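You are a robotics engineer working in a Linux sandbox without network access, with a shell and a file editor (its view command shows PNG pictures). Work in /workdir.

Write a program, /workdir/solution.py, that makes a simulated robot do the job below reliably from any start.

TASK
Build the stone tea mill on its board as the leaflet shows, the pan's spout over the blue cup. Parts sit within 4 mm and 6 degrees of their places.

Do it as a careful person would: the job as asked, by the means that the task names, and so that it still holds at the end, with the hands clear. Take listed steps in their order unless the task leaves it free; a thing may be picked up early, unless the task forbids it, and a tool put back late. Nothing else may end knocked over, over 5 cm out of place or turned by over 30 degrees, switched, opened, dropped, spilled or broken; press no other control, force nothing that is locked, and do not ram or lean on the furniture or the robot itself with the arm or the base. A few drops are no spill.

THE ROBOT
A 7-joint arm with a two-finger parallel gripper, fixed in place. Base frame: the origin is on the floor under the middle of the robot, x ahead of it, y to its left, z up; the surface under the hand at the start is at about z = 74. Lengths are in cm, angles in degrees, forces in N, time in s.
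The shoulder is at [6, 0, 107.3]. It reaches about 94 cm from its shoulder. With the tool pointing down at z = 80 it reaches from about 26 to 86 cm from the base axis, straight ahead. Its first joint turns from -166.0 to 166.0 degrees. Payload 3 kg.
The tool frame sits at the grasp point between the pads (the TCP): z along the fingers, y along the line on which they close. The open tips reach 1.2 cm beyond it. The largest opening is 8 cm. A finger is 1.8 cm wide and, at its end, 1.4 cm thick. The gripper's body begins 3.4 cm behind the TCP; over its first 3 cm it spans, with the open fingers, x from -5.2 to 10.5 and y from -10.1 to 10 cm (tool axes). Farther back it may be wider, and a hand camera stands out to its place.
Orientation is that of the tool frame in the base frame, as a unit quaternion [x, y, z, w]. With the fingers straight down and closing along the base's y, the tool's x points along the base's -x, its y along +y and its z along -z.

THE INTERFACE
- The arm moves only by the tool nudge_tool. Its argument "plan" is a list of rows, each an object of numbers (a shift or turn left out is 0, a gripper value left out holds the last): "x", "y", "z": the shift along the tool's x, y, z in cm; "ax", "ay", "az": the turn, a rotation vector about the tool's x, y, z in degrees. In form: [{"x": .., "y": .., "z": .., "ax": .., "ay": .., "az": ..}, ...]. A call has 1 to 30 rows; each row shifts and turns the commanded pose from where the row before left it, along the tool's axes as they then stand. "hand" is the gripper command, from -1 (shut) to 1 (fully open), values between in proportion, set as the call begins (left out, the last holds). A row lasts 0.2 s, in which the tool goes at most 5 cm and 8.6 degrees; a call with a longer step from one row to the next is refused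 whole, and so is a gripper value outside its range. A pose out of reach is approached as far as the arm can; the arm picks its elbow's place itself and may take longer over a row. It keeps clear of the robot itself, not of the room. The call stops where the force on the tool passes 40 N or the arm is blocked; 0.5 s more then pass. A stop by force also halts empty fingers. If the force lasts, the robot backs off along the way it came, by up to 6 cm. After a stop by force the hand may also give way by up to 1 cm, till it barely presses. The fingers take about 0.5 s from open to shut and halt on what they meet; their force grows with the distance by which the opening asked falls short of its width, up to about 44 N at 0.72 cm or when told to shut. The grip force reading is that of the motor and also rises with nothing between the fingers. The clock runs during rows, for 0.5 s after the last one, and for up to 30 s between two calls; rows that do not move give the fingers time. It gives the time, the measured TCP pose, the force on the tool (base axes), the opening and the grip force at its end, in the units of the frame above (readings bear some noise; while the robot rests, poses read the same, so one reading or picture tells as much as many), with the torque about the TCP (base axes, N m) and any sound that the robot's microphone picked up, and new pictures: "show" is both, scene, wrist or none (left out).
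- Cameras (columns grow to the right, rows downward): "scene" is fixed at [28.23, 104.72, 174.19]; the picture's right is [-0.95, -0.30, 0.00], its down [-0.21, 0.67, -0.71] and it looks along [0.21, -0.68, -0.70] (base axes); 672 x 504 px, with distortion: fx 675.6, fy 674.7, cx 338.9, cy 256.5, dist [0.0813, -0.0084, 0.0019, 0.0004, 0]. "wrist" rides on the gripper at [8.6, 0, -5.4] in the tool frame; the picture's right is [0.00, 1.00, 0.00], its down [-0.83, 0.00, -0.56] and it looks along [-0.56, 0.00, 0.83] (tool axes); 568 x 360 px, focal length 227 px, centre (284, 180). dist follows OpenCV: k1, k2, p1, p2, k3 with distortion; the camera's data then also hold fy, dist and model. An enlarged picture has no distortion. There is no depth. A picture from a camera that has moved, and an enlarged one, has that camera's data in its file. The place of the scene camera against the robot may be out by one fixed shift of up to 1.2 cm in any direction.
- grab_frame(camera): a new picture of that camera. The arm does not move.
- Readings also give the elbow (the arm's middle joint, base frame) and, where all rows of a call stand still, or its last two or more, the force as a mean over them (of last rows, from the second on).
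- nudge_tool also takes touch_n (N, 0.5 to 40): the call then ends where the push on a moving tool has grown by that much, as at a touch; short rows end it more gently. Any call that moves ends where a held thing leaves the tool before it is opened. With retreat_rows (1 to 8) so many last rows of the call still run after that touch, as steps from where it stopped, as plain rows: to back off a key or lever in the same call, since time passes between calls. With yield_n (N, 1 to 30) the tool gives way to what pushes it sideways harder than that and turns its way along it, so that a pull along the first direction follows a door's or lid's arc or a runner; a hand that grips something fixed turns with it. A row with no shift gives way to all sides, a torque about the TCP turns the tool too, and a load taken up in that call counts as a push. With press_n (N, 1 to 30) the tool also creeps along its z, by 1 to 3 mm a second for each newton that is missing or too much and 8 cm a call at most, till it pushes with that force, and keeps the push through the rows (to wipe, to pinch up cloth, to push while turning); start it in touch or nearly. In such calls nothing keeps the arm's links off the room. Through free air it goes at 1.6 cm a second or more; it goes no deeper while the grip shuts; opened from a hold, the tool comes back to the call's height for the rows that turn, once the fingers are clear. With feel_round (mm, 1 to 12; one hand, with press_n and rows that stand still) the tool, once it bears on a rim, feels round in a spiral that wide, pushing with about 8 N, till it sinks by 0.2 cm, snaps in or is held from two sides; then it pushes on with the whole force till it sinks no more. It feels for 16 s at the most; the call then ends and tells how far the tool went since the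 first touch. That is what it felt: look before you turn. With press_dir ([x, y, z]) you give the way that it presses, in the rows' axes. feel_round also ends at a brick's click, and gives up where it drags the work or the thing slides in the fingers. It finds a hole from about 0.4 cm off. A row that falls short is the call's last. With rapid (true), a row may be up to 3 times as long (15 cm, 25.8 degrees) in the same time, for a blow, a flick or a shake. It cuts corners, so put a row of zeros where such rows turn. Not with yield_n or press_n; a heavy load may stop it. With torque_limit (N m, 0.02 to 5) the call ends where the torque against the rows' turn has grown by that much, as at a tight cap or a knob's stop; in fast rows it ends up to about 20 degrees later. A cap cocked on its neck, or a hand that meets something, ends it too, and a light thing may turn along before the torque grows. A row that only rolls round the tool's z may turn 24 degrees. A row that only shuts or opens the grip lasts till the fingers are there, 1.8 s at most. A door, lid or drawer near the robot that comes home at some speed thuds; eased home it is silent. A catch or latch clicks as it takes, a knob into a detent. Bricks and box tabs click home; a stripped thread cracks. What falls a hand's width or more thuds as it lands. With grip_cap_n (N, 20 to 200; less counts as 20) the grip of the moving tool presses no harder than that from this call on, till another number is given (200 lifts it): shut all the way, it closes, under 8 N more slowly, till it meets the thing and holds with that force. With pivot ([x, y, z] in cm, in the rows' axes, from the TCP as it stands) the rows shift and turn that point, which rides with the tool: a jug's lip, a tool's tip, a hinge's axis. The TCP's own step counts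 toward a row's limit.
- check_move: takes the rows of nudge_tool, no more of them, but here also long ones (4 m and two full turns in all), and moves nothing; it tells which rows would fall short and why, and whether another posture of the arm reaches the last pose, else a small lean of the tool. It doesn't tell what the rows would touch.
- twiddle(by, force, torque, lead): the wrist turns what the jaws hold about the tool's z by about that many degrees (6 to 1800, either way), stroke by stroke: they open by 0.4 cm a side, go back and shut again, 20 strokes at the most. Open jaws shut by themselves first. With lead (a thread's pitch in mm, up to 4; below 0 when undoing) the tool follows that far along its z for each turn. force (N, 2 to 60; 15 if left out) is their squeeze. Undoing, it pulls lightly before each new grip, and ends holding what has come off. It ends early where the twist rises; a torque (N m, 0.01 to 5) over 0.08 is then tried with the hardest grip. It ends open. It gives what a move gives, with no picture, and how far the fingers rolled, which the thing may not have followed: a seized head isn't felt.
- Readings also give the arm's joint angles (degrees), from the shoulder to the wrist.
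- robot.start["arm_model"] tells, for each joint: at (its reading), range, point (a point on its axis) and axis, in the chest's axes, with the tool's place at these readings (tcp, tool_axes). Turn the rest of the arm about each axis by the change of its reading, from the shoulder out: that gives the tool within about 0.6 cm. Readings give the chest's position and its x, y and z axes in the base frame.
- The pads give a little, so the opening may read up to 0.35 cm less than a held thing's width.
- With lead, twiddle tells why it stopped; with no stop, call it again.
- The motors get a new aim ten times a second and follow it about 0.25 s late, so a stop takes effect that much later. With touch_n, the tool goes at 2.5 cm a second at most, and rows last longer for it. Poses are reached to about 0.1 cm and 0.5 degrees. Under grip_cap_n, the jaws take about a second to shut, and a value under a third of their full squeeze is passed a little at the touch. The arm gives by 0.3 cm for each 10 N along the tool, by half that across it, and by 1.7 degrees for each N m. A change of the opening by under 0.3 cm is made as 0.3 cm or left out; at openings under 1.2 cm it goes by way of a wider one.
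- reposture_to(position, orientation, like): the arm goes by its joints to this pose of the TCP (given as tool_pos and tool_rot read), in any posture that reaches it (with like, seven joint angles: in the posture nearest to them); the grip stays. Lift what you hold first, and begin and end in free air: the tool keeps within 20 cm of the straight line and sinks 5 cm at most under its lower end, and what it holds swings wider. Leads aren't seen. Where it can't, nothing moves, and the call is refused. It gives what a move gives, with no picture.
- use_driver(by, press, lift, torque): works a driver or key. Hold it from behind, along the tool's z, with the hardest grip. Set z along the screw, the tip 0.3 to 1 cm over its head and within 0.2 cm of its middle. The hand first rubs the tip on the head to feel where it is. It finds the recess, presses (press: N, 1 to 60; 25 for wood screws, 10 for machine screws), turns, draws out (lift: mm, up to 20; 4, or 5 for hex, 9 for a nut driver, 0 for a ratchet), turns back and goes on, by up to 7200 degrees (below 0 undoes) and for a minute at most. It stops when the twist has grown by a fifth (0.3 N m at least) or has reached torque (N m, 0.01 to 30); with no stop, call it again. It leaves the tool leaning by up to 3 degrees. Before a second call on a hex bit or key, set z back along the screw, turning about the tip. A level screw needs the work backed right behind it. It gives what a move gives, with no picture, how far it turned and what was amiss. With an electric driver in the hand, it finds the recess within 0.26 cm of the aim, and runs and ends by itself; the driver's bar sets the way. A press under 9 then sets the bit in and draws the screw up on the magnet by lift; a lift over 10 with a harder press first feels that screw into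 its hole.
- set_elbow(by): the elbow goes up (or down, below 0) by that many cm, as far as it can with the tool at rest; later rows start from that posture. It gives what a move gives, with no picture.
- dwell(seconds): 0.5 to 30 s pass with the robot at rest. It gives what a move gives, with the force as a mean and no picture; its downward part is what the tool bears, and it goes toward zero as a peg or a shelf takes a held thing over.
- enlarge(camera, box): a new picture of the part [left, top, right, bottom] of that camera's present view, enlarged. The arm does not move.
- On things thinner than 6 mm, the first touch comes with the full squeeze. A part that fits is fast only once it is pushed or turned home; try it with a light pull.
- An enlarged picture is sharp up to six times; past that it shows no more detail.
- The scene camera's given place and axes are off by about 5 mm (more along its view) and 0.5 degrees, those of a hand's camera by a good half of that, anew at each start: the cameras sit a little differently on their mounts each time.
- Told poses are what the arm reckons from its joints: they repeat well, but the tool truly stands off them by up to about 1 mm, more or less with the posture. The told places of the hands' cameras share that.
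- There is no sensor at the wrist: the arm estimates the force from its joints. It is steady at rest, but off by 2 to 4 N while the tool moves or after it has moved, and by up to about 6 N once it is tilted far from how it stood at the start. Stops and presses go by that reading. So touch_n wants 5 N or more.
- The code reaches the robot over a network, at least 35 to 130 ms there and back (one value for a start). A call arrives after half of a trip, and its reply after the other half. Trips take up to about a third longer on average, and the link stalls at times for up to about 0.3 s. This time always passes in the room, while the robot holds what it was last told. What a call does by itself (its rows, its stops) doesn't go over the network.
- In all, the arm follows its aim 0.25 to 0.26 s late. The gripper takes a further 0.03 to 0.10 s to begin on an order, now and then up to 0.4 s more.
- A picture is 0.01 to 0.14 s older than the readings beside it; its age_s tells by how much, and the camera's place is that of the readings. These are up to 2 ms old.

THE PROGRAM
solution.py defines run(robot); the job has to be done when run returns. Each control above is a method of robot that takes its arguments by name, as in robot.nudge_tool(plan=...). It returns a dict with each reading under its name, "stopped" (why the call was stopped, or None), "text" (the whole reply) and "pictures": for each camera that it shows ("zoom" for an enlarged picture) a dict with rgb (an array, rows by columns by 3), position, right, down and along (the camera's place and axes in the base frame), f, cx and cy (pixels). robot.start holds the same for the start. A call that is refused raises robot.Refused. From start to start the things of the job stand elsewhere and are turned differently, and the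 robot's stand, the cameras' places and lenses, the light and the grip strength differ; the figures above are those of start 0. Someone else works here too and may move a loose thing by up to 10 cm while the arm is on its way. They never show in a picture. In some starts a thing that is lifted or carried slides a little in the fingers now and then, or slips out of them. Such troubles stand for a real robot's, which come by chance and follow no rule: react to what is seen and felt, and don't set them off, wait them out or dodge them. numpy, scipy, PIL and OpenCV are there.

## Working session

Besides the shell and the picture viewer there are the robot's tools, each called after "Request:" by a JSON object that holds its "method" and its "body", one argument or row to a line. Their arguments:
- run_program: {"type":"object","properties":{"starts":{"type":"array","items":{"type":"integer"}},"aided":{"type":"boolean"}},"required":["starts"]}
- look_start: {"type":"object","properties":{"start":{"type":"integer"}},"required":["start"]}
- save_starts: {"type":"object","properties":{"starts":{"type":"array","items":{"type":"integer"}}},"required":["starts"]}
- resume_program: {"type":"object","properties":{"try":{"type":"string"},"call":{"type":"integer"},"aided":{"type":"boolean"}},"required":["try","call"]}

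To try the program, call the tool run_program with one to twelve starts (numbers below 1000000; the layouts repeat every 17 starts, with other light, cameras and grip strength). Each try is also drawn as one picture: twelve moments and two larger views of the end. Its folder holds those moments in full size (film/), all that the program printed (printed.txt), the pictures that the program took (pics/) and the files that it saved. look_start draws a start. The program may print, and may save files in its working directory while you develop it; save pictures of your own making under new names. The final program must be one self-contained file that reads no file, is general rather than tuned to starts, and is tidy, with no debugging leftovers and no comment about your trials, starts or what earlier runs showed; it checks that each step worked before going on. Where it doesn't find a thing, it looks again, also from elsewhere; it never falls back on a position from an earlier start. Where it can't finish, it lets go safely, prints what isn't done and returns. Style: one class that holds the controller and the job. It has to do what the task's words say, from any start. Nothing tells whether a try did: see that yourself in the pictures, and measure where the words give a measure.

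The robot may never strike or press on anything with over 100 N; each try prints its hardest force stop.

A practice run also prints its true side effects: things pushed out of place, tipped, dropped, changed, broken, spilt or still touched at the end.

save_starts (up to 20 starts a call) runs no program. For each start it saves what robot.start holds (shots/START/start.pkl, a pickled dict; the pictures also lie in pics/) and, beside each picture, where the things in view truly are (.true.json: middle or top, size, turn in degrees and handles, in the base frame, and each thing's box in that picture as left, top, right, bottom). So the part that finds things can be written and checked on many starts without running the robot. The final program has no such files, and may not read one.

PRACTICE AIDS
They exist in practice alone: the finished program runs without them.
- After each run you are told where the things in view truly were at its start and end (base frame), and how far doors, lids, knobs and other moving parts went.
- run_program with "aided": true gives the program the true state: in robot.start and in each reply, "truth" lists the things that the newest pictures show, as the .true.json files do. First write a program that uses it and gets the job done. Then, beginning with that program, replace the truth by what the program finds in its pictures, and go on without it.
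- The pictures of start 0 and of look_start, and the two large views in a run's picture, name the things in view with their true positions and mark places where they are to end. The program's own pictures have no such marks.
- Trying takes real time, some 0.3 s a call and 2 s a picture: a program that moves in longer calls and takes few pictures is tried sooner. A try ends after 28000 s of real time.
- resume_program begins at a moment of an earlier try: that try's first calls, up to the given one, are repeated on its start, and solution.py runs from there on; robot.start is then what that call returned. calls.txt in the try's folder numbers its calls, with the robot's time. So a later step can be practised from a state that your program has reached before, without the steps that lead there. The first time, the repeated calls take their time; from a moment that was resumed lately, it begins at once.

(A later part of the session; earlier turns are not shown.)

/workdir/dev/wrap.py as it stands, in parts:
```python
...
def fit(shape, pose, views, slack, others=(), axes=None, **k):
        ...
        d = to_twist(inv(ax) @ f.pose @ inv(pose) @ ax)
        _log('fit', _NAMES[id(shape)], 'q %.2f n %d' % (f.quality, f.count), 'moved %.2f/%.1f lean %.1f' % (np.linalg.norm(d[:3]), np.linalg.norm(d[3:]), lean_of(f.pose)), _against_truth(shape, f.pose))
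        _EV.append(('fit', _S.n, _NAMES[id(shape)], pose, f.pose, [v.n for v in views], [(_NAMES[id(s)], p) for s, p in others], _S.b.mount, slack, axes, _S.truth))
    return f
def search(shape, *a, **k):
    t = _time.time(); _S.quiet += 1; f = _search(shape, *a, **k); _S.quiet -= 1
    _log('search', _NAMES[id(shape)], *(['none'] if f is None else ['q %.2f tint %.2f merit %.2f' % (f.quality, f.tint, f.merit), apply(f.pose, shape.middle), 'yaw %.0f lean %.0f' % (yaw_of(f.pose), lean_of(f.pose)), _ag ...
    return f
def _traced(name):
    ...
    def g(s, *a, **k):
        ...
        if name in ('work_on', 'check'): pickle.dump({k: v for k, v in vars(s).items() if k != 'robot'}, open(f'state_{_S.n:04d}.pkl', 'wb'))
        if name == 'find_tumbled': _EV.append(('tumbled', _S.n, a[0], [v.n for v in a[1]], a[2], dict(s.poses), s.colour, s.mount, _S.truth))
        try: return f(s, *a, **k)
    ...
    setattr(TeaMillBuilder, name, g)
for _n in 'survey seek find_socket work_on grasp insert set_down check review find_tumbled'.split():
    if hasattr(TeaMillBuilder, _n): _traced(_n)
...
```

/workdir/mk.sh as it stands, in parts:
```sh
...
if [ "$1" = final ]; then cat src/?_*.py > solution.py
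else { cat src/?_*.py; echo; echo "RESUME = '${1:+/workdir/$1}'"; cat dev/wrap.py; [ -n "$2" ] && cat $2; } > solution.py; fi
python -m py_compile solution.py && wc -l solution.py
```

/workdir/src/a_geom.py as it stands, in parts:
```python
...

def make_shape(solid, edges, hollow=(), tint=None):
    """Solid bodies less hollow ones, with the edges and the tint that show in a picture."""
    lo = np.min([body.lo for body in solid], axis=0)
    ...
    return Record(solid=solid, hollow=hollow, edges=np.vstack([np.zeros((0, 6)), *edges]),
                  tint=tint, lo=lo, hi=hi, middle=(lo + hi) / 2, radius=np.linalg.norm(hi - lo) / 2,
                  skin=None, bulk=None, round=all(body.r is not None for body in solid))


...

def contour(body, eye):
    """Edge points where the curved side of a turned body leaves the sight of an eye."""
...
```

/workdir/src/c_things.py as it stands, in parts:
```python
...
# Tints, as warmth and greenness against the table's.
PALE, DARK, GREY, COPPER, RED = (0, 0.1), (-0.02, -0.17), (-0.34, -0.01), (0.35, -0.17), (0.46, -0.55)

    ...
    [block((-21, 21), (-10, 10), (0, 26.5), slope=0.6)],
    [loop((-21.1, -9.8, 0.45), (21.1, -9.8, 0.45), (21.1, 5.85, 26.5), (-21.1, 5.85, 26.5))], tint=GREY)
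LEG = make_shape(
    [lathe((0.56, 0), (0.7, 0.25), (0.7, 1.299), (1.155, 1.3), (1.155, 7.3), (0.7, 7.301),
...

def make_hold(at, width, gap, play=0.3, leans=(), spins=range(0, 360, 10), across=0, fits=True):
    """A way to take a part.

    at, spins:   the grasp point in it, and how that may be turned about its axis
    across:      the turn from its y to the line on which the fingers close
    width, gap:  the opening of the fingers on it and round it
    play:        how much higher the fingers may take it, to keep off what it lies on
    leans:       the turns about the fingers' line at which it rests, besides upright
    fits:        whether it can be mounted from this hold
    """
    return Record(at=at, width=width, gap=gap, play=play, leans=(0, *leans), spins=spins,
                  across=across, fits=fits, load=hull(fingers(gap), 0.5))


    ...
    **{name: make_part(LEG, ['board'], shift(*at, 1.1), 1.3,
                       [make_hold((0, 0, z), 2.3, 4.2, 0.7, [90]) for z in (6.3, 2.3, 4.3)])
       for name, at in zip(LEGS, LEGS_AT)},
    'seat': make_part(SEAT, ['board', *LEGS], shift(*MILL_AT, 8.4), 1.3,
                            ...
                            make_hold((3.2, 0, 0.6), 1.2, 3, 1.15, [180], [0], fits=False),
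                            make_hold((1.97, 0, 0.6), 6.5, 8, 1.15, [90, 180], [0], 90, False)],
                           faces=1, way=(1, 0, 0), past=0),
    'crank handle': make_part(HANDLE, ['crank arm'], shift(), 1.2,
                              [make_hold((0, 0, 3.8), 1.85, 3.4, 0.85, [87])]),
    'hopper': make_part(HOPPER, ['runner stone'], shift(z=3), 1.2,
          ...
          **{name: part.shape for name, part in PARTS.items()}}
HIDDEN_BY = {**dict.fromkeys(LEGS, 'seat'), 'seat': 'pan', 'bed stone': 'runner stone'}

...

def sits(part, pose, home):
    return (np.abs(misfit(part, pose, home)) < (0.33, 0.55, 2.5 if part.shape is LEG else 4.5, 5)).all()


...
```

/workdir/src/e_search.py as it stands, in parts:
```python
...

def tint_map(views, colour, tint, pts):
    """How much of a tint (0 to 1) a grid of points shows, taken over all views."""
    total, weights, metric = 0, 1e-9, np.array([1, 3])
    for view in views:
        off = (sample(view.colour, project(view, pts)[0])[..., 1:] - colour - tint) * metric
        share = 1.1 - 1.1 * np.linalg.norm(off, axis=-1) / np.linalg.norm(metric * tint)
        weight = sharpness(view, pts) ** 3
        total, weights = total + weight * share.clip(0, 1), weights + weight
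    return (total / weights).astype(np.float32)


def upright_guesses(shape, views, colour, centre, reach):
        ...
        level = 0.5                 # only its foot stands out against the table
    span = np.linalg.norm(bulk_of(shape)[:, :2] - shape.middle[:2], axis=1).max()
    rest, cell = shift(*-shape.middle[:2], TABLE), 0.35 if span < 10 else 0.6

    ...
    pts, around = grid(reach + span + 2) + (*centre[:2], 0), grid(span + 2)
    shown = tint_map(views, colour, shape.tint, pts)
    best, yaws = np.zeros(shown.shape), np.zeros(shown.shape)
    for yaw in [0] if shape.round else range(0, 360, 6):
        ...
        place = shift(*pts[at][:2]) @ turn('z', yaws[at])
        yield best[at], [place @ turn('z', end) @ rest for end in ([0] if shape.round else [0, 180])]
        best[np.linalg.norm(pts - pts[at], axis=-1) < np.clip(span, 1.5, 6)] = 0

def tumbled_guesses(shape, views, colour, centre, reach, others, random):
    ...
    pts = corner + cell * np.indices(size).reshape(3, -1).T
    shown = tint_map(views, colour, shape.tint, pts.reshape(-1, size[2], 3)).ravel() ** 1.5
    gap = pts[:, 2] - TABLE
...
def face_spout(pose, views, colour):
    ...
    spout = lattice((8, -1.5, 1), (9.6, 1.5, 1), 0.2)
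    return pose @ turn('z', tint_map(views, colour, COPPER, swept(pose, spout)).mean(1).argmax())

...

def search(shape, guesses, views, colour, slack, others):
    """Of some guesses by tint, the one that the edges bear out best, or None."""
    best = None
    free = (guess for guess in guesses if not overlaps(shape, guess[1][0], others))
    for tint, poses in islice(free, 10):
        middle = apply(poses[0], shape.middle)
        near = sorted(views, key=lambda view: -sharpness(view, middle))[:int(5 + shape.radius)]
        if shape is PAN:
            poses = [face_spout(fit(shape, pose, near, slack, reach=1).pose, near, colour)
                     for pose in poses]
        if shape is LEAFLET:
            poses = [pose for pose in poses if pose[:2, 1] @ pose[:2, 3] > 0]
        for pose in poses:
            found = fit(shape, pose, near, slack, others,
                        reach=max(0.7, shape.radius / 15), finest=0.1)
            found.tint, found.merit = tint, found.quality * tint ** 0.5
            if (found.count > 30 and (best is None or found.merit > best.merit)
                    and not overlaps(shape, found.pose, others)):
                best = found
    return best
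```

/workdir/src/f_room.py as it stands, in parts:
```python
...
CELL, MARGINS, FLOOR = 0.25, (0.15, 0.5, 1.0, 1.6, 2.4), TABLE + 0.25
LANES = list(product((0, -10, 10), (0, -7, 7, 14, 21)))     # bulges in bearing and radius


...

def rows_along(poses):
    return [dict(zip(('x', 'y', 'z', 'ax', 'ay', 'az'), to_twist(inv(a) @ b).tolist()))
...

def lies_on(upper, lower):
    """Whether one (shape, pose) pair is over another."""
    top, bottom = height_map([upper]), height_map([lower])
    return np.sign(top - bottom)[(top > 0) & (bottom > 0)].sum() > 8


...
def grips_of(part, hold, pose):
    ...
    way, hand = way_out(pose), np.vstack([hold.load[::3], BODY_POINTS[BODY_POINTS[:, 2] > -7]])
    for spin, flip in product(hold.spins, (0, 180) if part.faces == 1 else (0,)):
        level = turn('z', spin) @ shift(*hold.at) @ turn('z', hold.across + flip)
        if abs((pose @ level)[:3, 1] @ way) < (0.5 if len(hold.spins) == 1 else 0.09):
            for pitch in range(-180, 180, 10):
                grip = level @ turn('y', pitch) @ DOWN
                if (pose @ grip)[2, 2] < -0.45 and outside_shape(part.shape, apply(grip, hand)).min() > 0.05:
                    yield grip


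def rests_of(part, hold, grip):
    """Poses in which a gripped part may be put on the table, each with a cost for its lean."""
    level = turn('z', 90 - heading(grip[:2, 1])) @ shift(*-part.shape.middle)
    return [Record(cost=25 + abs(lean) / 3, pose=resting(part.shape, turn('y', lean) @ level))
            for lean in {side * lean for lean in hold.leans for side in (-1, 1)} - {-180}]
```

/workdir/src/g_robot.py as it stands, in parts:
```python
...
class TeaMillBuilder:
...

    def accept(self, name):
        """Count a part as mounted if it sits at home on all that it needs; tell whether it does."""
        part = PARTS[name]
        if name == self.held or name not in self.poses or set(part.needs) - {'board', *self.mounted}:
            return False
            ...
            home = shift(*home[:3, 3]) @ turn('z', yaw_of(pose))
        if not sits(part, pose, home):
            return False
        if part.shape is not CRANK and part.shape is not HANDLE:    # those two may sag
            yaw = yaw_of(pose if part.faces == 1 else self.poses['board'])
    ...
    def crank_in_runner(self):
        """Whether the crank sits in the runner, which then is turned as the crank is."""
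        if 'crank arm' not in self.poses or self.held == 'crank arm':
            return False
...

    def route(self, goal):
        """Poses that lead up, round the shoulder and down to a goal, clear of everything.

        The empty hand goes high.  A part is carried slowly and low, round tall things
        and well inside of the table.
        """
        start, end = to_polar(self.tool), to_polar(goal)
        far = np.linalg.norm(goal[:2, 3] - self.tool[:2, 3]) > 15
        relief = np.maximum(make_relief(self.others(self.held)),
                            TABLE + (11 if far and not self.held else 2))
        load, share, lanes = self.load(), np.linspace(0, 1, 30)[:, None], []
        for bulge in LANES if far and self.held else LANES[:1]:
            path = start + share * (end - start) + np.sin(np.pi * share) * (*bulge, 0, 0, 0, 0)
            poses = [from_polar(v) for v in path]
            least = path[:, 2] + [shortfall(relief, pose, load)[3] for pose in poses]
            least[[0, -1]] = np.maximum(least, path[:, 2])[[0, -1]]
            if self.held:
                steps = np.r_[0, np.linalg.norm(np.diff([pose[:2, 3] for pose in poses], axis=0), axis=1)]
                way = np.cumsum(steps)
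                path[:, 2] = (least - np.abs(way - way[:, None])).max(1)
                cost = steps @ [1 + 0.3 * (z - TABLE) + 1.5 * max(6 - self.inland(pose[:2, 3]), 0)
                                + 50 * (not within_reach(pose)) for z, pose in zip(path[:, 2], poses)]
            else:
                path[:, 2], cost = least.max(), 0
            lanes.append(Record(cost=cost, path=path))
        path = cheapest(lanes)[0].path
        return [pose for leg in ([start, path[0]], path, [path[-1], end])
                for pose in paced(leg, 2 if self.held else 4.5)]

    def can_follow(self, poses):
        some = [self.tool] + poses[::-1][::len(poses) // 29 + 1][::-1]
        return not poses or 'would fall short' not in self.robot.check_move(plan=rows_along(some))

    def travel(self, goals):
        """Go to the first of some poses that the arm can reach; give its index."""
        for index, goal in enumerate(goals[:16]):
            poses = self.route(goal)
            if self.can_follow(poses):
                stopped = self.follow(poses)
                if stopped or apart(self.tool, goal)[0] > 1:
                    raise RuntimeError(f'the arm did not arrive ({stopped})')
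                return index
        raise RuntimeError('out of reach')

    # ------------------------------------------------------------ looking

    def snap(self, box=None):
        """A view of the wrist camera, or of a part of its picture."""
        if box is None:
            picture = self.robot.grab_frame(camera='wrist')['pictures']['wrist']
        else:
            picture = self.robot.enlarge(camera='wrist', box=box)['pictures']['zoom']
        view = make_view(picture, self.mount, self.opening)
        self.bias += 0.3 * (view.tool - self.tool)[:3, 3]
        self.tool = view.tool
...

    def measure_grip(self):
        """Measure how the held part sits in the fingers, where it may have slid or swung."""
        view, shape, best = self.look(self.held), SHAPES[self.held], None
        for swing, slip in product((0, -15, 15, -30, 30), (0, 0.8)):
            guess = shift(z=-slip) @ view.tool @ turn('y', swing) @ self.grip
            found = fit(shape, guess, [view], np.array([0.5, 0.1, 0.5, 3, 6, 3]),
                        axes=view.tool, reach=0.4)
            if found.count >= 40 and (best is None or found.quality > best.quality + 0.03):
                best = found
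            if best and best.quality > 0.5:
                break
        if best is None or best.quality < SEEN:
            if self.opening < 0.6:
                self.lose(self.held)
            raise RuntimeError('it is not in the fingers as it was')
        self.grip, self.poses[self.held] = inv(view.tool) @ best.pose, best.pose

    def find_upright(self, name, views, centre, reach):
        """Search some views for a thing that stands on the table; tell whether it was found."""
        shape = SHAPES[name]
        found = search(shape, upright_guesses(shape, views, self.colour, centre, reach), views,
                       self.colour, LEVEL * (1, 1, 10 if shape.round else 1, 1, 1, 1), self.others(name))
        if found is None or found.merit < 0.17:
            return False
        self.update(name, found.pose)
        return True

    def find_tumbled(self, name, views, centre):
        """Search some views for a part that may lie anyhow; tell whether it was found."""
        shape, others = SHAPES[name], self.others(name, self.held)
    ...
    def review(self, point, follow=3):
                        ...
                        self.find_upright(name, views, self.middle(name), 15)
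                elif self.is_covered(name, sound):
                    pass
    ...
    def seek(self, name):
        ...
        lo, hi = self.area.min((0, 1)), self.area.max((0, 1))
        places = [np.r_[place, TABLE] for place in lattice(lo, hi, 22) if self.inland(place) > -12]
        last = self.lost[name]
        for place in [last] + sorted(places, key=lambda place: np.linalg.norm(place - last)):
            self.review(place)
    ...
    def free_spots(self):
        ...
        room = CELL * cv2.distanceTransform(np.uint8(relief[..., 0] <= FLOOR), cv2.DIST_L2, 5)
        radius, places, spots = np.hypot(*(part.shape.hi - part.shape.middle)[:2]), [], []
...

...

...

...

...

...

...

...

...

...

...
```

```bash
cd /workdir && cp -r src src_v2 && python - <<'EOF'
import re
def sub(f, a, b, n=1):
    s=open(f).read(); assert s.count(a)>=1, (f,a); 
    if n==1: assert s.count(a)==1,(f,a,s.count(a))
    open(f,'w').write(s.replace(a,b))
A,C,E,F,G=[f'src/{x}.py' for x in 'a_geom c_things e_search f_room g_robot'.split()]
# ---- shapes with several tints
sub(A,'''def make_shape(solid, edges, hollow=(), tint=None):
    """Solid bodies less hollow ones, with the edges and the tint that show in a picture."""''','''def make_shape(solid, edges, hollow=(), tints=()):
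    """Solid bodies less hollow ones, with their edges and tints, the one seen from above first."""''')
sub(A,'''                  tint=tint, lo=lo, hi=hi, middle=(lo + hi) / 2, radius=np.linalg.norm(hi - lo) / 2,
                  skin=None, bulk=None, round=all(body.r is not None for body in solid))''','''                  lo=lo, hi=hi, middle=(lo + hi) / 2, radius=np.linalg.norm(hi - lo) / 2,
                  round=all(body.r is not None for body in solid), tints=tints,
                  skin=None, bulk=None)''')
sub(A,'''def contour(body, eye):''','''def span_of(shape):
    """How far an upright shape reaches out from its middle."""
    return np.linalg.norm((bulk_of(shape) - shape.middle)[:, :2], axis=1).max()


def contour(body, eye):''')
s=open(C).read()
s=re.sub(r'tint=(\w+)\)',r'tints=[\1])',s)
s=s.replace('''PALE, DARK, GREY, COPPER, RED = (0, 0.1), (-0.02, -0.17), (-0.34, -0.01), (0.35, -0.17), (0.46, -0.55)''','''PALE, DARK, BROWN, GREY = (0, 0.1), (-0.02, -0.17), (0.1, -0.18), (-0.34, -0.01)
COPPER, BRASS, RED, BLUE = (0.35, -0.17), (0.62, 0.3), (0.46, -0.55), (-0.43, -0.26)''')
s=s.replace('(2.57, 6))], tints=[GREY])','(2.57, 6))], tints=[GREY, BLUE])')
s=s.replace('ring(0.92, 10.3)], tints=[PALE])','ring(0.92, 10.3)], tints=[PALE, BROWN, BRASS])')
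s=s.replace('''    [loop((-21.1, -9.8, 0.45), (21.1, -9.8, 0.45), (21.1, 5.85, 26.5), (-21.1, 5.85, 26.5))], tints=[GREY])''','''    [loop((-21.1, -9.8, 0.45), (21.1, -9.8, 0.45), (21.1, 5.85, 26.5), (-21.1, 5.85, 26.5))],
    tints=[GREY])''')
open(C,'w').write(s)
# ---- holds along the axis
sub(C,'''def make_hold(at, width, gap, play=0.3, leans=(), spins=range(0, 360, 10), across=0, fits=True):
    """A way to take a part.

    at, spins:   the grasp point in it, and how that may be turned about its axis
    across:      the turn from its y to the line on which the fingers close
    width, gap:  the opening of the fingers on it and round it
    play:        how much higher the fingers may take it, to keep off what it lies on
    leans:       the turns about the fingers' line at which it rests, besides upright
    fits:        whether it can be mounted from this hold
    """
    return Record(at=at, width=width, gap=gap, play=play, leans=(0, *leans), spins=spins,
                  across=across, fits=fits, load=hull(fingers(gap), 0.5))
''','''def make_hold(at, width, gap, play=0.3, leans=(), spins=range(0, 360, 10), line='y', fits=True):
    """A way to take a part.

    at, spins:   the grasp point in it, and how that may be turned about its axis
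    line:        its axis along which the fingers close
    width, gap:  the opening of the fingers on it and round it
    play:        how much higher the fingers may take it, to keep off what it lies on
    leans:       the turns about the fingers' line at which it rests, besides upright
    fits:        whether it can be mounted from this hold
    """
    axes = {'x': turn('z', 90), 'y': shift(), 'z': turn('y', 90) @ turn('z', 90)}[line]
    return Record(at=at, width=width, gap=gap, play=play, leans=(0, *leans), spins=spins,
                  line=line, axes=axes, fits=fits, load=hull(fingers(gap), 0.5))
''')
sub(C,'''                       [make_hold((0, 0, z), 2.3, 4.2, 0.7, [90]) for z in (6.3, 2.3, 4.3)])''','''                       [make_hold((0, 0, z), 2.3, 4.2, 0.7, [90]) for z in (6.3, 2.3, 4.3)]
                       + [make_hold((1.9, 0, 4.3), 6, 7.6, 0.1, line='z', fits=False)])''')
sub(C,'[0], 90, False)],',"[0], 'x', False)],")
sub(C,'''[make_hold((0, 0, 3.8), 1.85, 3.4, 0.85, [87])]),''','''[make_hold((0, 0, 3.8), 1.85, 3.4, 0.85, [87]),
                               make_hold((0.6, 0, 2.8), 5.6, 7.2, 0.3, line='z', fits=False)]),''')
sub(C,'''HIDDEN_BY = {**dict.fromkeys(LEGS, 'seat'), 'seat': 'pan', 'bed stone': 'runner stone'}''','''COVERS = {**dict.fromkeys(LEGS, 'seat'), 'seat': 'pan', 'pan': 'bed stone',
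          'bed stone': 'runner stone'}''')
sub(C,'''def sits(part, pose, home):
    return (np.abs(misfit(part, pose, home)) < (0.33, 0.55, 2.5 if part.shape is LEG else 4.5, 5)).all()
''','''def sits(part, pose, home, leeway=1):
    """Whether a part is at home, as far as a measurement with some leeway can tell."""
    out, aside, lean, turned = misfit(part, pose, home)
    return (-0.7 < out < 0.33 * leeway and aside < 0.55 * leeway and abs(turned) < 5
            and lean < (2.5 if part.shape is LEG else 4.5) * leeway)
''')
# ---- search
sub(E,'''    span = np.linalg.norm(bulk_of(shape)[:, :2] - shape.middle[:2], axis=1).max()
''','''    span = span_of(shape)
''')
sub(E,'tint_map(views, colour, shape.tint, pts)\n','tint_map(views, colour, shape.tints[:1], pts)\n')
sub(E,'''        yield best[at], [place @ turn('z', end) @ rest for end in ([0] if shape.round else [0, 180])]
''','''        other = shift(z=0.7) if shape.round else turn('z', 180)     # in the rack, or end for end
        yield best[at], [place @ rest, place @ other @ rest]
''')
sub(E,'tint_map(views, colour, shape.tint, pts.reshape','tint_map(views, colour, shape.tints, pts.reshape')
sub(E,'tint_map(views, colour, COPPER, swept(pose, spout))','tint_map(views, colour, PAN.tints, swept(pose, spout))')
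sub(E,'''def tint_map(views, colour, tint, pts):
    """How much of a tint (0 to 1) a grid of points shows, taken over all views."""
    total, weights, metric = 0, 1e-9, np.array([1, 3])
    for view in views:
        off = (sample(view.colour, project(view, pts)[0])[..., 1:] - colour - tint) * metric
        share = 1.1 - 1.1 * np.linalg.norm(off, axis=-1) / np.linalg.norm(metric * tint)
        weight = sharpness(view, pts) ** 3
        total, weights = total + weight * share.clip(0, 1), weights + weight
    return (total / weights).astype(np.float32)
''','''def tint_map(views, colour, tints, pts):
    """How much of some tints (0 to 1) a grid of points shows, taken over all views."""
    total, weights, metric = np.zeros(pts.shape[:-1]), 1e-9, np.array([1, 3])
    for view in views:
        shown = (sample(view.colour, project(view, pts)[0])[..., 1:] - colour) * metric
        off = np.min([np.linalg.norm(shown - tint, axis=-1) / np.linalg.norm(tint)
                      for tint in metric * tints], axis=0)
        weight = sharpness(view, pts) ** 3
        total, weights = total + weight * np.clip(1.1 - 1.1 * off, 0, 1), weights + weight
    return (total / weights).astype(np.float32)
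''')
s=open(E).read(); i=s.index('def search(')
s=s[:i]+'''def search(shape, guesses, views, colour, slack, others):
    """Fit a shape from some guesses by tint; give the fits, the likeliest first."""
    fits, free = [], (guess for guess in guesses if not overlaps(shape, guess[1][0], others))
    for tint, poses in islice(free, 10):
        middle = apply(poses[0], shape.middle)
        near = sorted(views, key=lambda view: -sharpness(view, middle))[:int(5 + shape.radius)]
        if shape is PAN:
            poses = [face_spout(fit(shape, pose, near, slack, reach=1).pose, near, colour)
                     for pose in poses]
        if shape is LEAFLET:
            poses = [pose for pose in poses if pose[:2, 1] @ pose[:2, 3] > 0]
        for pose in poses:
            found = fit(shape, pose, near, slack, others,
                        reach=max(0.7, shape.radius / 15), finest=0.1)
            found.merit = found.quality * tint ** 0.5
            if lean_of(found.pose) > 120 and shape is not LEG:      # parts seldom land on their heads
                found.merit *= 0.75
            if found.count > 30 and not overlaps(shape, found.pose, others):
                fits.append(found)
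    return sorted(fits, key=attrgetter('merit'), reverse=True)

'''
open(E,'w').write(s)
# ---- room
sub(F,'''LANES = list(product((0, -10, 10), (0, -7, 7, 14, 21)))     # bulges in bearing and radius
''','')
sub(F,'''def rows_along(poses):''','''def lane(start, end, cost):
    """The line between two polar poses that swerves so as to gather the least of a cost."""
    scale = np.array([np.radians(start[1] + end[1]) / 2, 1])
    way, straight = (end - start)[:2] * scale, np.linspace(start, end, 21)
    side, offsets = np.r_[unit(way)[::-1] * (-1, 1) / scale, 0, 0, 0, 0], np.arange(-24.0, 25, 3)
    jumps = np.abs(offsets - offsets[:, None])
    lengths = np.where(jumps < 7, np.hypot(jumps, np.linalg.norm(way) / 20), np.inf)
    total, tracks = np.where(offsets == 0, 0, np.inf), offsets[:, None]
    for stage in straight[1:]:
        options = total + lengths * [[cost(stage + offset * side)] for offset in offsets]
        total, tracks = options.min(1), np.c_[tracks[options.argmin(1)], offsets]
    track = np.r_[0, np.convolve(tracks[offsets == 0][0], (0.25, 0.5, 0.25), 'valid'), 0]
    path = straight + track[:, None] * side
    return np.vstack([*(np.linspace(a, b, 3, False) for a, b in zip(path, path[1:])), end])


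def rows_along(poses):''')
sub(F,'''def lies_on(upper, lower):
    """Whether one (shape, pose) pair is over another."""
    top, bottom = height_map([upper]), height_map([lower])
    return np.sign(top - bottom)[(top > 0) & (bottom > 0)].sum() > 8
''','''def lies_on(upper, lower):
    """Whether the thing in one height map is over that in another."""
    both = np.nonzero(upper * lower)
    return np.sign(upper[both] - lower[both]).sum() > 8
''')
sub(F,'''    for spin, flip in product(hold.spins, (0, 180) if part.faces == 1 else (0,)):
        level = turn('z', spin) @ shift(*hold.at) @ turn('z', hold.across + flip)
        if abs((pose @ level)[:3, 1] @ way) < (0.5 if len(hold.spins) == 1 else 0.09):
            for pitch in range(-180, 180, 10):
                grip = level @ turn('y', pitch) @ DOWN
                if (pose @ grip)[2, 2] < -0.45 and outside_shape(part.shape, apply(grip, hand)).min() > 0.05:
                    yield grip
''','''    endwise = hold.line == 'z'
    for spin, flip in product(hold.spins, (0, 180) if part.faces == 1 or endwise else (0,)):
        level = turn('z', spin) @ shift(*hold.at) @ hold.axes @ turn('z', flip)
        slant = abs((pose @ level)[:3, 1] @ way)
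        if slant < (0.5 if len(hold.spins) == 1 else 0.15 if endwise else 0.09):
            for pitch in [0] if endwise else range(-180, 180, 10):
                grip = level @ turn('y', pitch) @ DOWN
                if ((pose @ grip)[2, 2] < -0.45
                        and outside_shape(part.shape, apply(grip, hand)).min() > 0.05):
                    yield grip
''')
sub(F,'''    level = turn('z', 90 - heading(grip[:2, 1])) @ shift(*-part.shape.middle)
''','''    if hold.line == 'z':
        return [Record(cost=60, pose=resting(part.shape, DOWN @ inv(grip)))]
    level = turn('z', 90 - heading(grip[:2, 1])) @ shift(*-part.shape.middle)
''')
EOF
```

```text
(no output)
```

```bash
cd /workdir && python - <<'EOF'
import re
G='src/g_robot.py'
s=open(G).read()
def sub(a,b):
    global s
    assert s.count(a)==1,(a,s.count(a)); s=s.replace(a,b)
def method(name,new):
    global s
    m=re.search(r'    def %s\(self.*?(?=\n    def |\n    # -----|\n\ndef )'%name,s,re.S); assert m,name
    s=s[:m.start()]+new.lstrip('\n')+s[m.end():]
sub('''    def accept(self, name):''','''    def accept(self, name, leeway=1):''')
sub('''        if not sits(part, pose, home):
            return False
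        if part.shape is not CRANK''','''        if not sits(part, pose, home, leeway):
            return False
        if part.shape is not CRANK''')
sub("if name == self.held or name not in self.poses or set(part.needs)","if name not in self.poses or set(part.needs)")
sub("if 'crank arm' not in self.poses or self.held == 'crank arm':","if 'crank arm' not in self.poses:")
method('route','''
    def route(self, goal):
        """Poses that lead to a goal, over or round everything.

        The empty hand goes high.  A part is carried slowly and low, over bare table
        and well inside of its edges.
        """
        start, end = to_polar(self.tool), to_polar(goal)
        far, load = np.linalg.norm((goal - self.tool)[:2, 3]) > 15, self.load()
        relief = np.maximum(make_relief(self.others(self.held)),
                            TABLE + (11 if far and not self.held else 2))

        def cost(place):
            pose = from_polar(place)
            rise = shortfall(relief, pose, load)[3]
            if not self.held:
                return 1 + 0.1 * max(rise, 0) + 50 * (not within_reach(shift(z=max(rise, 0)) @ pose))
            return (1 + 0.3 * (place[2] + rise - TABLE) + 1.5 * max(6 - self.inland(pose[:2, 3]), 0)
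                    + 50 * (not within_reach(shift(z=rise) @ pose)))

        path = lane(start, end, cost) if far else np.linspace(start, end, 25)
        poses = [from_polar(place) for place in path]
        least = path[:, 2] + [shortfall(relief, pose, load)[3] for pose in poses]
        least[[0, -1]] = np.maximum(least, path[:, 2])[[0, -1]]
        if not self.held:
            least = np.minimum(np.maximum.accumulate(least), np.maximum.accumulate(least[::-1])[::-1])
        way = np.cumsum([0] + [np.linalg.norm((b - a)[:2, 3]) + apart(a, b)[1] / 10
                               for a, b in zip(poses, poses[1:])])
        path[:, 2] = (least - np.abs(way - way[:, None])).max(1)
        return [pose for stretch in ([start, path[0]], path, [path[-1], end])
                for pose in paced(stretch, 2 if self.held else 4)]
''')
method('travel','''
    def travel(self, goals):
        """Go to the first of some poses that the arm can reach; give its index."""
        for index, goal in enumerate(goals[:16]):
            poses = self.route(goal)
            if self.can_follow(poses):
                stopped = self.follow(poses)
                if stopped or apart(self.tool, goal)[0] > 1:
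                    raise RuntimeError(f'the arm did not arrive ({stopped})')
                return index
        raise RuntimeError('out of reach')

    def withdraw(self):
        """Bring the hand up and in, to where the arm is at ease."""
        bearing, _, height, *_ = to_polar(self.tool)
        ease = from_polar([bearing, 46, max(height, TABLE + 33), 0, 0, 0])
        try:
            self.travel([ease])
        except RuntimeError:
            self.follow(paced([to_polar(self.tool), to_polar(ease)], 1), touch_n=15)
''')
method('refine','''
    def circle(self, point, swings, distance, radius):
        """Views of what is within a radius of a point, from several sides."""
        return [view for swing in swings if self.view_point(point, swing, distance, 33)
                for view in (self.snap(), self.zoom(point[None], radius))]

    def refine(self, name, views, slack=None):
        """Fit a thing to some views; tell whether it is seen there, or None if it can't be."""
        shape, pose = self.thing(name)
        if slack is None:
            slack = LEVEL if lean_of(pose) < 0.1 else FREE / 2
        close, wide = (fit(shape, pose, views, slack, self.others(name), reach=reach)
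                       for reach in (0.2, 0.6))
        found = wide if wide.quality > close.quality + 0.02 else close
        if found.count < 40:
            return None
        if found.quality > SEEN:
            self.update(name, found.pose)
        return found.quality > SEEN or close.quality > 0.7 * SEEN and name in self.mounted
''')
method('measure_grip','''
    def measure_grip(self):
        """Measure how the held part sits in the fingers, where it may have slid or swung."""
        view, best = self.look(self.held), Record(quality=SEEN - 0.03, pose=None)
        for swing, slip in product((0, -15, 15, -30, 30, -50, 50, -75, 75), (0, 0.8)):
            guess = shift(z=-slip) @ view.tool @ turn('y', swing) @ self.grip
            found = fit(SHAPES[self.held], guess, [view], np.array([0.5, 0.1, 0.5, 3, 6, 3]),
                        self.others(self.held), view.tool, reach=0.4)
            if found.count >= 30 and found.quality > best.quality + 0.03:
                best = found
            if best.quality > 0.55 - abs(swing) / 300:
                break
        if best.pose is None:
            if self.opening < 0.6:
                self.lose(self.held)
            raise RuntimeError('it is not in the fingers as it was')
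        self.grip, self.poses[self.held] = inv(view.tool) @ best.pose, best.pose
''')
method('find_upright','''
    def find_upright(self, name, views, centre, reach):
        """Search some views for a thing that stands on the table; tell whether it was found."""
        shape = SHAPES[name]
        guesses = upright_guesses(shape, views, self.colour, centre, reach)
        slack = LEVEL * (1, 1, 10 if shape.round else 1, 1, 1, 1)
        for found in search(shape, guesses, views, self.colour, slack, self.others(name))[:1]:
            if found.merit > 0.17:
                self.update(name, found.pose)
                return True
        return False
''')
method('find_tumbled','''
    def sightings(self, name, views, centre, reach):
        """Fits of a part that may lie anyhow near a place, the likeliest first."""
        shape, others = SHAPES[name], self.others(name)
        guesses = tumbled_guesses(shape, views, self.colour, centre, reach, others, self.random)
        for found in search(shape, guesses, views, self.colour, 2 * FREE, others):
            found = fit(shape, found.pose, views, FREE, others, reach=0.3)
            found.middle = apply(found.pose, shape.middle)
            if found.quality > 0.75 * SEEN and self.inland(found.middle) > -15:
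                yield found

    def find_tumbled(self, name, views, centre):
        """Search some views for a lost part, and make sure of it from close by."""
        tried, radius = [], SHAPES[name].radius
        for hint in self.sightings(name, views, centre, 22):
            if len(tried) < 3 and all(np.linalg.norm(hint.middle - old) > 4 for old in tried):
                tried.append(hint.middle)
                self.poses[name] = hint.pose
                close = self.circle(hint.middle, (110, 0, -70), 17 + radius, 3 + radius)
                del self.poses[name]
                found = next(self.sightings(name, close, hint.middle, 4 + radius), None)
                if found and found.quality > SEEN + 0.05:
                    self.update(name, found.pose)
                    return
''')
method('review','''
    def review(self, point):
        """Look at a place from all round, and bring what is known of the things there up to date."""
        top = make_relief(self.others())[cells(point[None])].max()
        point = np.r_[point[:2], (TABLE + top) / 2 + 1]
        views = self.circle(point, (-120, -60, 0, 70, 140), 27, 10.5)
        if not views:
            self.withdraw()
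            return
        sound, sought = set(), set()
        for _ in range(2):
            for name in [name for name in self.lost if name not in sought]:
                self.find_tumbled(name, views, point)
                sought.add(name)
            for name in ['board', 'rack', 'leaflet', *reversed(PARTS)]:
                if name in self.poses and name not in sound and (
                        np.linalg.norm(self.middle(name) - point) < 18 + SHAPES[name].radius):
                    self.revise(name, views, sound)
        before, self.mounted = self.mounted, []
        for name in PARTS:
            self.accept(name, 1.8 if name in before else 1)
''')
method('is_covered','''
    def revise(self, name, views, sound):
        """Fit a thing to the views of a review; add it to the sound ones if it is still there.

        A mounted part under one that is sound and in its place needs no more than its turn measured.
        """
        cover = COVERS.get(name)
        if name not in PARTS:
            if self.refine(name, views) is False:
                self.find_upright(name, views, self.middle(name), 15)
        elif (cover in sound and cover in self.mounted and PARTS[cover].on in self.poses
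              and sits(PARTS[cover], self.poses[cover], self.home_of(cover), 1.5, turned=False)):
            if SHAPES[name] is PAN:
                self.refine(name, views, LEVEL)
        elif self.refine(name, views, FREE / 2) is False:
            self.lose(name)
            return
        sound.add(name)
''')
sub('''        places = [np.r_[place, TABLE] for place in lattice(lo, hi, 22) if self.inland(place) > -12]
''','''        places = [np.r_[place, TABLE] for place in lattice(lo, hi, 22)
                  if self.inland(place) > -12 and np.linalg.norm(place - SHOULDER[:2]) < 78]
''')
sub('''        radius, places, spots = np.hypot(*(part.shape.hi - part.shape.middle)[:2]), [], []
''','''        radius, places, spots = span_of(part.shape), [], []
''')
sub('''            free = min(room[cells(place[None])][0], self.inland(place) + 1) - radius
''','''            free = min(room[cells(place[None])][0] - radius, self.inland(place) - 1)
''')
method('in_the_way','''
    def in_the_way(self, name):
        """The loose parts that lie on the board or on a part, with that part: the topmost first."""
        loose = [other for other in reversed(PARTS) if other in self.poses and other not in self.mounted]
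        maps, pile = {other: height_map([self.thing(other)]) for other in ('board', *loose)}, [name]
        for _ in range(3):
            pile = [upper for upper in loose if upper in pile
                    or any(lies_on(maps[upper], maps[lower]) for lower in ('board', *pile))]
        return sorted(pile, key=lambda lower: any(lies_on(maps[upper], maps[lower])
                                                  for upper in pile if upper != PARTS[lower].on))
''')
sub('''inv(self.tool) @ self.poses[name]
        self.measure_grip()
''','''inv(self.tool) @ self.poses[name]
''')
method('set_down','''
    def set_down(self):
        """Put the held part down in the open, as upright as the grip allows, or else where it is."""
        pose = None
        for _ in range(3):
            with suppress(RuntimeError):
                if self.held and pose is None:
                    spots = self.free_spots()
                    pose = spots[self.travel([shift(z=2) @ spot for spot in spots])] @ self.grip
                    self.measure_grip()
        if self.held:
            pose = resting(*self.thing(self.held)) if pose is None else pose
            self.slide(shift(z=-0.3) @ pose @ inv(self.grip), 6, 0.25)
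            self.let_go()
''')
method('work_on','''
    def work_on(self, name):
        """Mount a part, or do the next thing that leads to that."""
        pile = self.in_the_way(name)
        homes = (self.pick(pile[0], pile != [name])
                 and self.homes(name, self.hold, inv(self.grip), make_relief(self.others(name))))
        if not homes:
            self.set_down()
            return
        self.insert(name, homes[0].turned)
        self.let_go()
        if not self.accept(name):
            raise RuntimeError('it does not sit as it should')
''')
method('assemble','''
    def assemble(self):
        """Mount the parts in their order, till all is checked or one of them defies every try."""
        tries = Counter()
        while True:
            name = next((name for name in PARTS if name not in self.mounted), 'the last check')
            self.doubt = 2 * tries[name]
            tries[name] += 1
            if tries[name] > 12 or name in self.lost and not self.seek(name):
                raise RuntimeError(f'gave up on {name}')
            try:
                if name not in PARTS:
                    if self.check():
                        return
                elif name not in self.mounted:
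                    self.work_on(name)
            except RuntimeError as trouble:
                print(f'{name}: {trouble}')
                place = self.focus
                with suppress(RuntimeError):
                    self.set_down()
                self.review(place)
''')
method('build','''
    def build(self):
        try:
            self.survey()
            self.assemble()
            print('The tea mill is built.')
        except (RuntimeError, self.robot.Refused) as trouble:
            missing = ', '.join(name for name in PARTS if name not in self.mounted)
            print(f'Not done: {trouble}. Not mounted: {missing or "nothing"}.')
        for step in (self.set_down, self.withdraw):
            with suppress(RuntimeError, self.robot.Refused):
                step()
''')
method('can_follow','''
    def can_follow(self, poses):
        some = [self.tool] + poses[::-1][::len(poses) // 29 + 1][::-1]
        with suppress(self.robot.Refused):
            return not poses or 'would fall short' not in self.robot.check_move(plan=rows_along(some))
        return False
''')
open(G,'w').write(s)
C='src/c_things.py'; s=open(C).read()
sub('''def sits(part, pose, home, leeway=1):''','''def sits(part, pose, home, leeway=1, turned=True):''')
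sub('''    out, aside, lean, turned = misfit(part, pose, home)
    return (-0.7 < out < 0.33 * leeway and aside < 0.55 * leeway and abs(turned) < 5
''','''    out, aside, lean, yaw = misfit(part, pose, home)
    return (-0.7 < out < 0.33 * leeway and aside < 0.55 * leeway and abs(yaw * turned) < 5
''')
open(C,'w').write(s)
W='dev/wrap.py'; s=open(W).read()
sub('''t = _time.time(); _S.quiet += 1; f = _search(shape, *a, **k); _S.quiet -= 1
''','''t = _time.time(); _S.quiet += 1; fs = _search(shape, *a, **k); _S.quiet -= 1; f = fs[0] if fs else None
''')
sub("""'%.0fs' % (_time.time() - t))
    return f""","""'%.0fs' % (_time.time() - t))
    return fs""")
sub("""'survey seek find_socket work_on grasp insert set_down check review find_tumbled'""","""'survey seek find_socket work_on grasp insert set_down check review find_tumbled withdraw'""")
sub("""        _log('fit', _NAMES[id(shape)], 'q %.2f n %d'""","""        _log('fit' if k.get('reach') != 0.2 else 'fit0', _NAMES[id(shape)], 'q %.2f n %d'""")
open(W,'w').write(s)
EOF
./mk.sh && python dev/t10.py 017_start4 2>&1 | cut -c1-200
```

```text
1617 solution.py
074.pkl leg 1 ['leg 1'] 22 cost 0.5 (0, 0, 6.3) [ 55.  64.  80. -35.   0.   0.] [68. 51. 81. -3. -0.  0.] rows 15 spots 101 0.7 0.2 0.1 s
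098.pkl leg 2 ['leg 2'] 22 cost 0.3 (0, 0, 6.3) [43. 66. 80. 37.  0.  0.] [76. 55. 81. 19.  0.  0.] rows 23 spots 102 0.6 0.2 0.1 s
123.pkl leg 3 ['leg 3'] 22 cost 0.4 (0, 0, 6.3) [ 65.  67.  80. -15.   0.   0.] [72. 44. 81. 23.  0.  0.] rows 18 spots 101 0.6 0.2 0.1 s
148.pkl leg 4 ['leg 4'] 22 cost 0.6 (0, 0, 6.3) [61. 58. 80. -4.  0.  0.] [81. 48. 81. 99.  0.  0.] rows 20 spots 101 0.6 0.2 0.1 s
172.pkl seat ['seat'] 32 cost 0.3 (0, 0, 3) [95. 59. 77. 24.  0.  0.] [74. 50. 85. 31.  0.  0.] rows 16 spots 80 0.4 0.2 0.1 s
196.pkl cup ['cup'] 121 cost 7.2 (0, 0, 4.3) [ 99.  80.  78.  15.  -0. -10.] [ 62.  45.  79.  53.  -0. -10.] rows 40 spots 90 0.8 0.2 0.1 s
416.pkl cup NONE
```

```bash
cd /workdir && cat > dev/t11.py <<'EOF'
exec(open('/workdir/dev/ev.py').read())
rng=np.random.default_rng(0)
for run in ['017_start14','017_start1','017_start7']:
    R=Run(run); F=[e for e in R.fits() if len(e[5])>6]
    n=[e for e in F if e[2]=='HOPPER'][0][1]; F=[e for e in F if e[1]==n]
    views=[R.view(k,F[0][7]) for k in F[0][5]]
    for e in F:
        if e[2] in('BOARD','LEAFLET','RACK'): continue
        sh=globals()[e[2]]; others=[(globals()[s],p) for s,p in e[6]]
        a=fit(sh,e[3],views,FREE/2,others,reach=0.2); b=fit(sh,e[3],views,FREE/2,others,reach=0.6)
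        q=[]
        for i in range(5):
            d=unit(rng.normal(size=2))*rng.uniform(1.5,6); f=fit(sh,shift(*d)@e[3],views,FREE/2,others,reach=0.2); q.append(f.quality)
        print(run,e[2],'close %.2f %.2f wide %.2f %.2f'%(a.quality,apart(a.pose,e[3])[0],b.quality,apart(b.pose,e[3])[0]),'false',np.round(q,2))
EOF
python dev/t11.py
```

```text
017_start14 BRUSH close 0.44 0.13 wide 0.44 0.13 false [0.06 0.02 0.03 0.08 0.09]
017_start14 HOPPER close 0.56 0.10 wide 0.56 0.10 false [0.04 0.07 0.04 0.03 0.05]
017_start14 HANDLE close 0.48 0.18 wide 0.48 0.18 false [0.05 0.08 0.05 0.08 0.07]
017_start14 CRANK close 0.40 0.15 wide 0.39 0.16 false [0.09 0.24 0.07 0.02 0.09]
017_start14 RUNNER close 0.52 0.16 wide 0.52 0.16 false [0.09 0.03 0.08 0.03 0.07]
017_start14 PAN close 0.42 0.20 wide 0.42 0.29 false [0.03 0.01 0.05 0.04 0.03]
017_start14 CUP close 0.48 0.16 wide 0.48 0.17 false [0.02 0.04 0.07 0.04 0.03]
017_start1 BRUSH close 0.66 0.20 wide 0.66 0.20 false [0.07 0.06 0.07 0.07 0.11]
017_start1 HOPPER close 0.68 0.15 wide 0.68 0.15 false [0.04 0.04 0.04 0.02 0.05]
017_start1 HANDLE close 0.61 0.15 wide 0.61 0.15 false [0.04 0.11 0.09 0.14 0.09]
017_start1 CRANK close 0.51 0.19 wide 0.51 0.20 false [0.09 0.03 0.03 0.05 0.04]
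017_start1 RUNNER close 0.63 0.16 wide 0.63 0.16 false [0.05 0.06 0.1  0.04 0.05]
017_start1 PAN close 0.54 0.14 wide 0.53 0.14 false [0.09 0.08 0.05 0.04 0.05]
017_start1 CUP close 0.61 0.17 wide 0.60 0.19 false [0.05 0.04 0.02 0.08 0.05]
017_start7 BRUSH close 0.59 0.20 wide 0.59 0.20 false [0.09 0.09 0.06 0.06 0.05]
017_start7 HOPPER close 0.67 0.12 wide 0.67 0.12 false [0.03 0.05 0.04 0.03 0.06]
017_start7 HANDLE close 0.56 0.15 wide 0.56 0.15 false [0.02 0.09 0.03 0.05 0.06]
017_start7 CRANK close 0.48 0.10 wide 0.48 0.10 false [0.05 0.06 0.08 0.04 0.05]
017_start7 RUNNER close 0.58 0.11 wide 0.58 0.11 false [0.07 0.06 0.04 0.05 0.06]
017_start7 PAN close 0.48 0.18 wide 0.48 0.21 false [0.09 0.05 0.03 0.03 0.03]
017_start7 CUP close 0.50 0.08 wide 0.50 0.08 false [0.05 0.07 0.07 0.06 0.06]
```

```bash
cd /workdir && cat > dev/t12.py <<'EOF'
# t12.py run k : re-run the k-th tumbled search of a run
exec(open('/workdir/dev/ev.py').read()); import sys
exec(open('/workdir/dev/t10.py').read().split("if __name__")[0].split('import sys')[1])
TRUE={'mill leg':LEG,'powder cup':CUP,'mill seat':SEAT,'copper pan':PAN,'bed stone':BED,'runner stone':RUNNER,'crank arm':CRANK,'crank handle':HANDLE,'hopper':HOPPER,'mill brush':BRUSH}
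run=sys.argv[1]; R=Run(run); T=[e for e in R.ev if e[0]=='tumbled']
b=builder(sorted(glob.glob(R.dir+'/state_*.pkl'))[0])
for k in map(int,sys.argv[2:]):
    _,n,name,vs,centre,poses,colour,mount,truth=T[k]; b.poses=poses; views=[R.view(v,mount) for v in vs]; t=time.time()
    print(n,name,centre.round(0),[(x['centre'],x['tilt']) for x in truth if TRUE.get(x['name']) is SHAPES[name]])
    for f in islice(b.sightings(name,views,centre,22),5): print('   q %.2f'%f.quality,f.middle.round(1),'lean %.0f'%lean_of(f.pose),'%.0fs'%(time.time()-t))
EOF
python dev/t12.py 017_start4 0 2 4 6; python dev/t12.py 017_start3 0 1;  grep -c find_tumbled runs/017_*/log.txt; cat > /tmp/p.py <<'EOF'
exec(open('/workdir/dev/t10.py').read().split("if __name__")[0])
for run in ['017_start16']:
    b=builder(sorted(glob.glob(f'/workdir/runs/{run}/state_*.pkl'))[-1])
    name=next(n for n in PARTS if n not in b.mounted); P=b.plan(name,False); print(name,len(P),[(round(p.cost,1),p.hold.at,to_polar(p.tool).round(0)) for p in P[:3]])
EOF
python /tmp/p.py
```

```text
230 cup [23. 45. 81.] [([30.3, 63.1, 76.3], 80)]
   q 0.36 [22.6 21.9 77.1] lean 119 3s
   q 0.29 [19.2 25.5 77.4] lean 120 3s
251 cup [23. 45. 81.] [([30.3, 63.1, 76.3], 80)]
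   q 0.37 [22.4 22.  77. ] lean 119 3s
   q 0.33 [18.7 25.9 77.3] lean 120 3s
272 cup [24. 45. 81.] [([30.3, 63.1, 76.3], 80)]
   q 0.35 [17.7 23.8 74.4] lean 135 3s
   q 0.27 [19.3 25.3 77.2] lean 121 3s
293 cup [24. 63. 75.] [([30.3, 63.1, 76.3], 80)]
   q 0.31 [35.5 82.5 88.7] lean 16 2s
277 bed stone [14. 54. 75.] [([11.8, 55.1, 76.9], 0)]
   q 0.71 [11.8 55.1 76.9] lean 0 4s
   q 0.71 [11.8 55.1 76.9] lean 0 4s
   q 0.71 [11.8 55.1 76.9] lean 0 4s
   q 0.71 [11.8 55.1 76.9] lean 0 4s
   q 0.70 [11.8 55.1 76.9] lean 0 4s
338 runner stone [44. 29. 75.] [([46.7, 26.7, 76.1], 0)]
   q 0.59 [46.7 26.7 76.2] lean 0 2s
   q 0.58 [46.7 26.7 76.2] lean 0 2s
   q 0.63 [46.7 26.7 75.9] lean 180 3s
   q 0.62 [46.7 26.7 75.9] lean 180 3s
   q 0.33 [66.5 47.  85.6] lean 24 3s
runs/017_start1/log.txt:0
runs/017_start11/log.txt:0
runs/017_start14/log.txt:52
runs/017_start16/log.txt:4
runs/017_start3/log.txt:2
runs/017_start4/log.txt:17
runs/017_start6/log.txt:0
runs/017_start7/log.txt:0
leg 4 3 [(np.float64(70.5), (1.9, 0, 4.3), array([ 13.,  74.,  77., -16.,   0., -22.])), (np.float64(79.4), (1.9, 0, 4.3), array([ 13.,  75.,  77., -16.,   0.,  -2.])), (np.float64(84.4), (1.9, 0, 4.3), array([ 13.,  74.,  77., -16.,   0., -12.]))]
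```

```bash
cd /workdir && cat dev/viz.py; cat > /tmp/p.py <<'EOF'
exec(open('/workdir/dev/ev.py').read())
R=Run('017_start4'); T=[e for e in R.ev if e[0]=='tumbled']
_,n,name,vs,centre,poses,colour,mount,truth=T[6]; views=[R.view(v,mount) for v in vs]
ims=[]
for k,v in zip(vs,views):
    im=cv2.imread(R.files[k][0])[...,::-1].copy(); p=project(v,np.array([30.3,63.1,76.3]))[0]
    if in_picture(v,p): print(k,p.round(), (v.colour[int(p[1]),int(p[0])][1:]-colour).round(2), v.f)
    cv2.circle(im,tuple(int(x) for x in p),3,(255,0,0),-1); ims.append(cv2.resize(im,(426,270)))
sheet(ims[1::2],cols=3)
print({k:apply(p,SHAPES[k].middle).round(1) for k,p in poses.items()})
EOF
python /tmp/p.py
```

```text
import glob,json,pickle,time
from PIL import Image
np.set_printoptions(precision=3,suppress=True,linewidth=200)
def pic(f):
    p=json.load(open(f[:-4]+'.json')); p['rgb']=np.array(Image.open(f).convert('RGB')); return p
def rgb_of(v): return np.clip(np.exp(v.colour@np.linalg.inv(OPPONENT))-25,0,255).astype(np.uint8)
def overlay(v,items,tol=.04,im=None,gain=1.0):
    im=np.clip(rgb_of(v)*float(gain),0,255).astype(np.uint8) if im is None else im
    for shape,pose,others in items:
        e=shape.edges if others is None else edges_in_sight(v,shape,pose,others)
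        if len(e)<2: continue
        pts,ways,off,sc=match_edges(v,pose,e,tol)
        for a,s in zip(project(v,pts)[0],sc): cv2.circle(im,tuple(int(c) for c in np.round(a*16)),11,(0,255,0) if s>.3 else (255,0,255),-1,cv2.LINE_AA,4)
    return im
def sheet(ims,out='/workdir/m.png',cols=3):
    ims=list(ims)
    while len(ims)%cols: ims.append(ims[0]*0)
    Image.fromarray(np.vstack([np.hstack(ims[i:i+cols]) for i in range(0,len(ims),cols)])).save(out)
TRUE={'mill leg':'LEG','powder cup':'CUP','mill seat':'SEAT','copper pan':'PAN','bed stone':'BED','runner stone':'RUNNER','crank arm':'CRANK','crank handle':'HANDLE','hopper':'HOPPER','mill brush':'BRUSH','peg rack':'RACK','mill board':'BOARD','leaflet':'LEAFLET'}
def true_pose(t):
    n=TRUE[t['name']]; sh=globals()[n]
    p=shift(*t['centre'][:2],t['foot_top_z'][0])@turn('z',t['yaw']+(180 if n=='CRANK' else 0))
    if n=='LEAFLET': return n,sh,p
    return n,sh,p@shift(-sh.middle[0],-sh.middle[1])
def load(run):
    D=pickle.load(open(f'{run}/data.pkl','rb')); T={}
    for tr in [D['truth']]+[d['truth'] or [] for d in D['data']]:
        for t in tr:
            if t['name'] in TRUE: T[t['name'],tuple(np.round(t['centre']))]=t
    V={}
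    for d in D['data']: V.setdefault(d['tag'],[]).append(make_view(d['pic'],MOUNT,8))
    return V,[true_pose(t) for t in T.values()]
RUNS=sorted(glob.glob('/workdir/runs/009_*')+glob.glob('/workdir/runs/010_*'),key=lambda f:int(f.split('start')[1]))
276 [254. 209.] [-0.54 -0.07] 226.8
277 [332. 272.] [-0.52 -0.07] 448.7
280 [272. 220.] [-0.7  -0.06] 226.8
281 [262. 274.] [-0.7  -0.07] 463.5
284 [232. 193.] [-0.83 -0.02] 226.8
285 [178. 219.] [-0.86 -0.03] 463.5
288 [244. 137.] [-0.89 -0.01] 226.8
289 [205. 106.] [-0.9  0. ] 461.4
292 [319. 135.] [-0.77 -0.06] 226.8
293 [357. 100.] [-0.79 -0.04] 463.5
{'board': array([23.6, 43.7, 75.2]), 'leaflet': array([44. , 76.5, 87.2]), 'rack': array([39.3, 19.1, 75. ]), 'seat': array([19.5, 47.8, 84.2]), 'pan': array([16.3, 69.7, 75. ]), 'runner stone': array([42. , 31.1, 76.2]), 'bed stone': array([-12.9,  68.2,  76.9]), 'crank handle': array([49.9, 38.1, 76.8]), 'brush': array([45.8, 11.6, 79.8]), 'hopper': array([62.1, 44.5, 75.8]), 'leg 1': array([25.2, 47.7, 79.4]), 'leg 2': array([19.6, 53.4, 79.4]), 'leg 3': array([19.5, 42.2, 79.4]), 'leg 4': array([13.9, 47.8, 79.4]), 'crank arm': array([40.2, 47.1, 74.6])}
```

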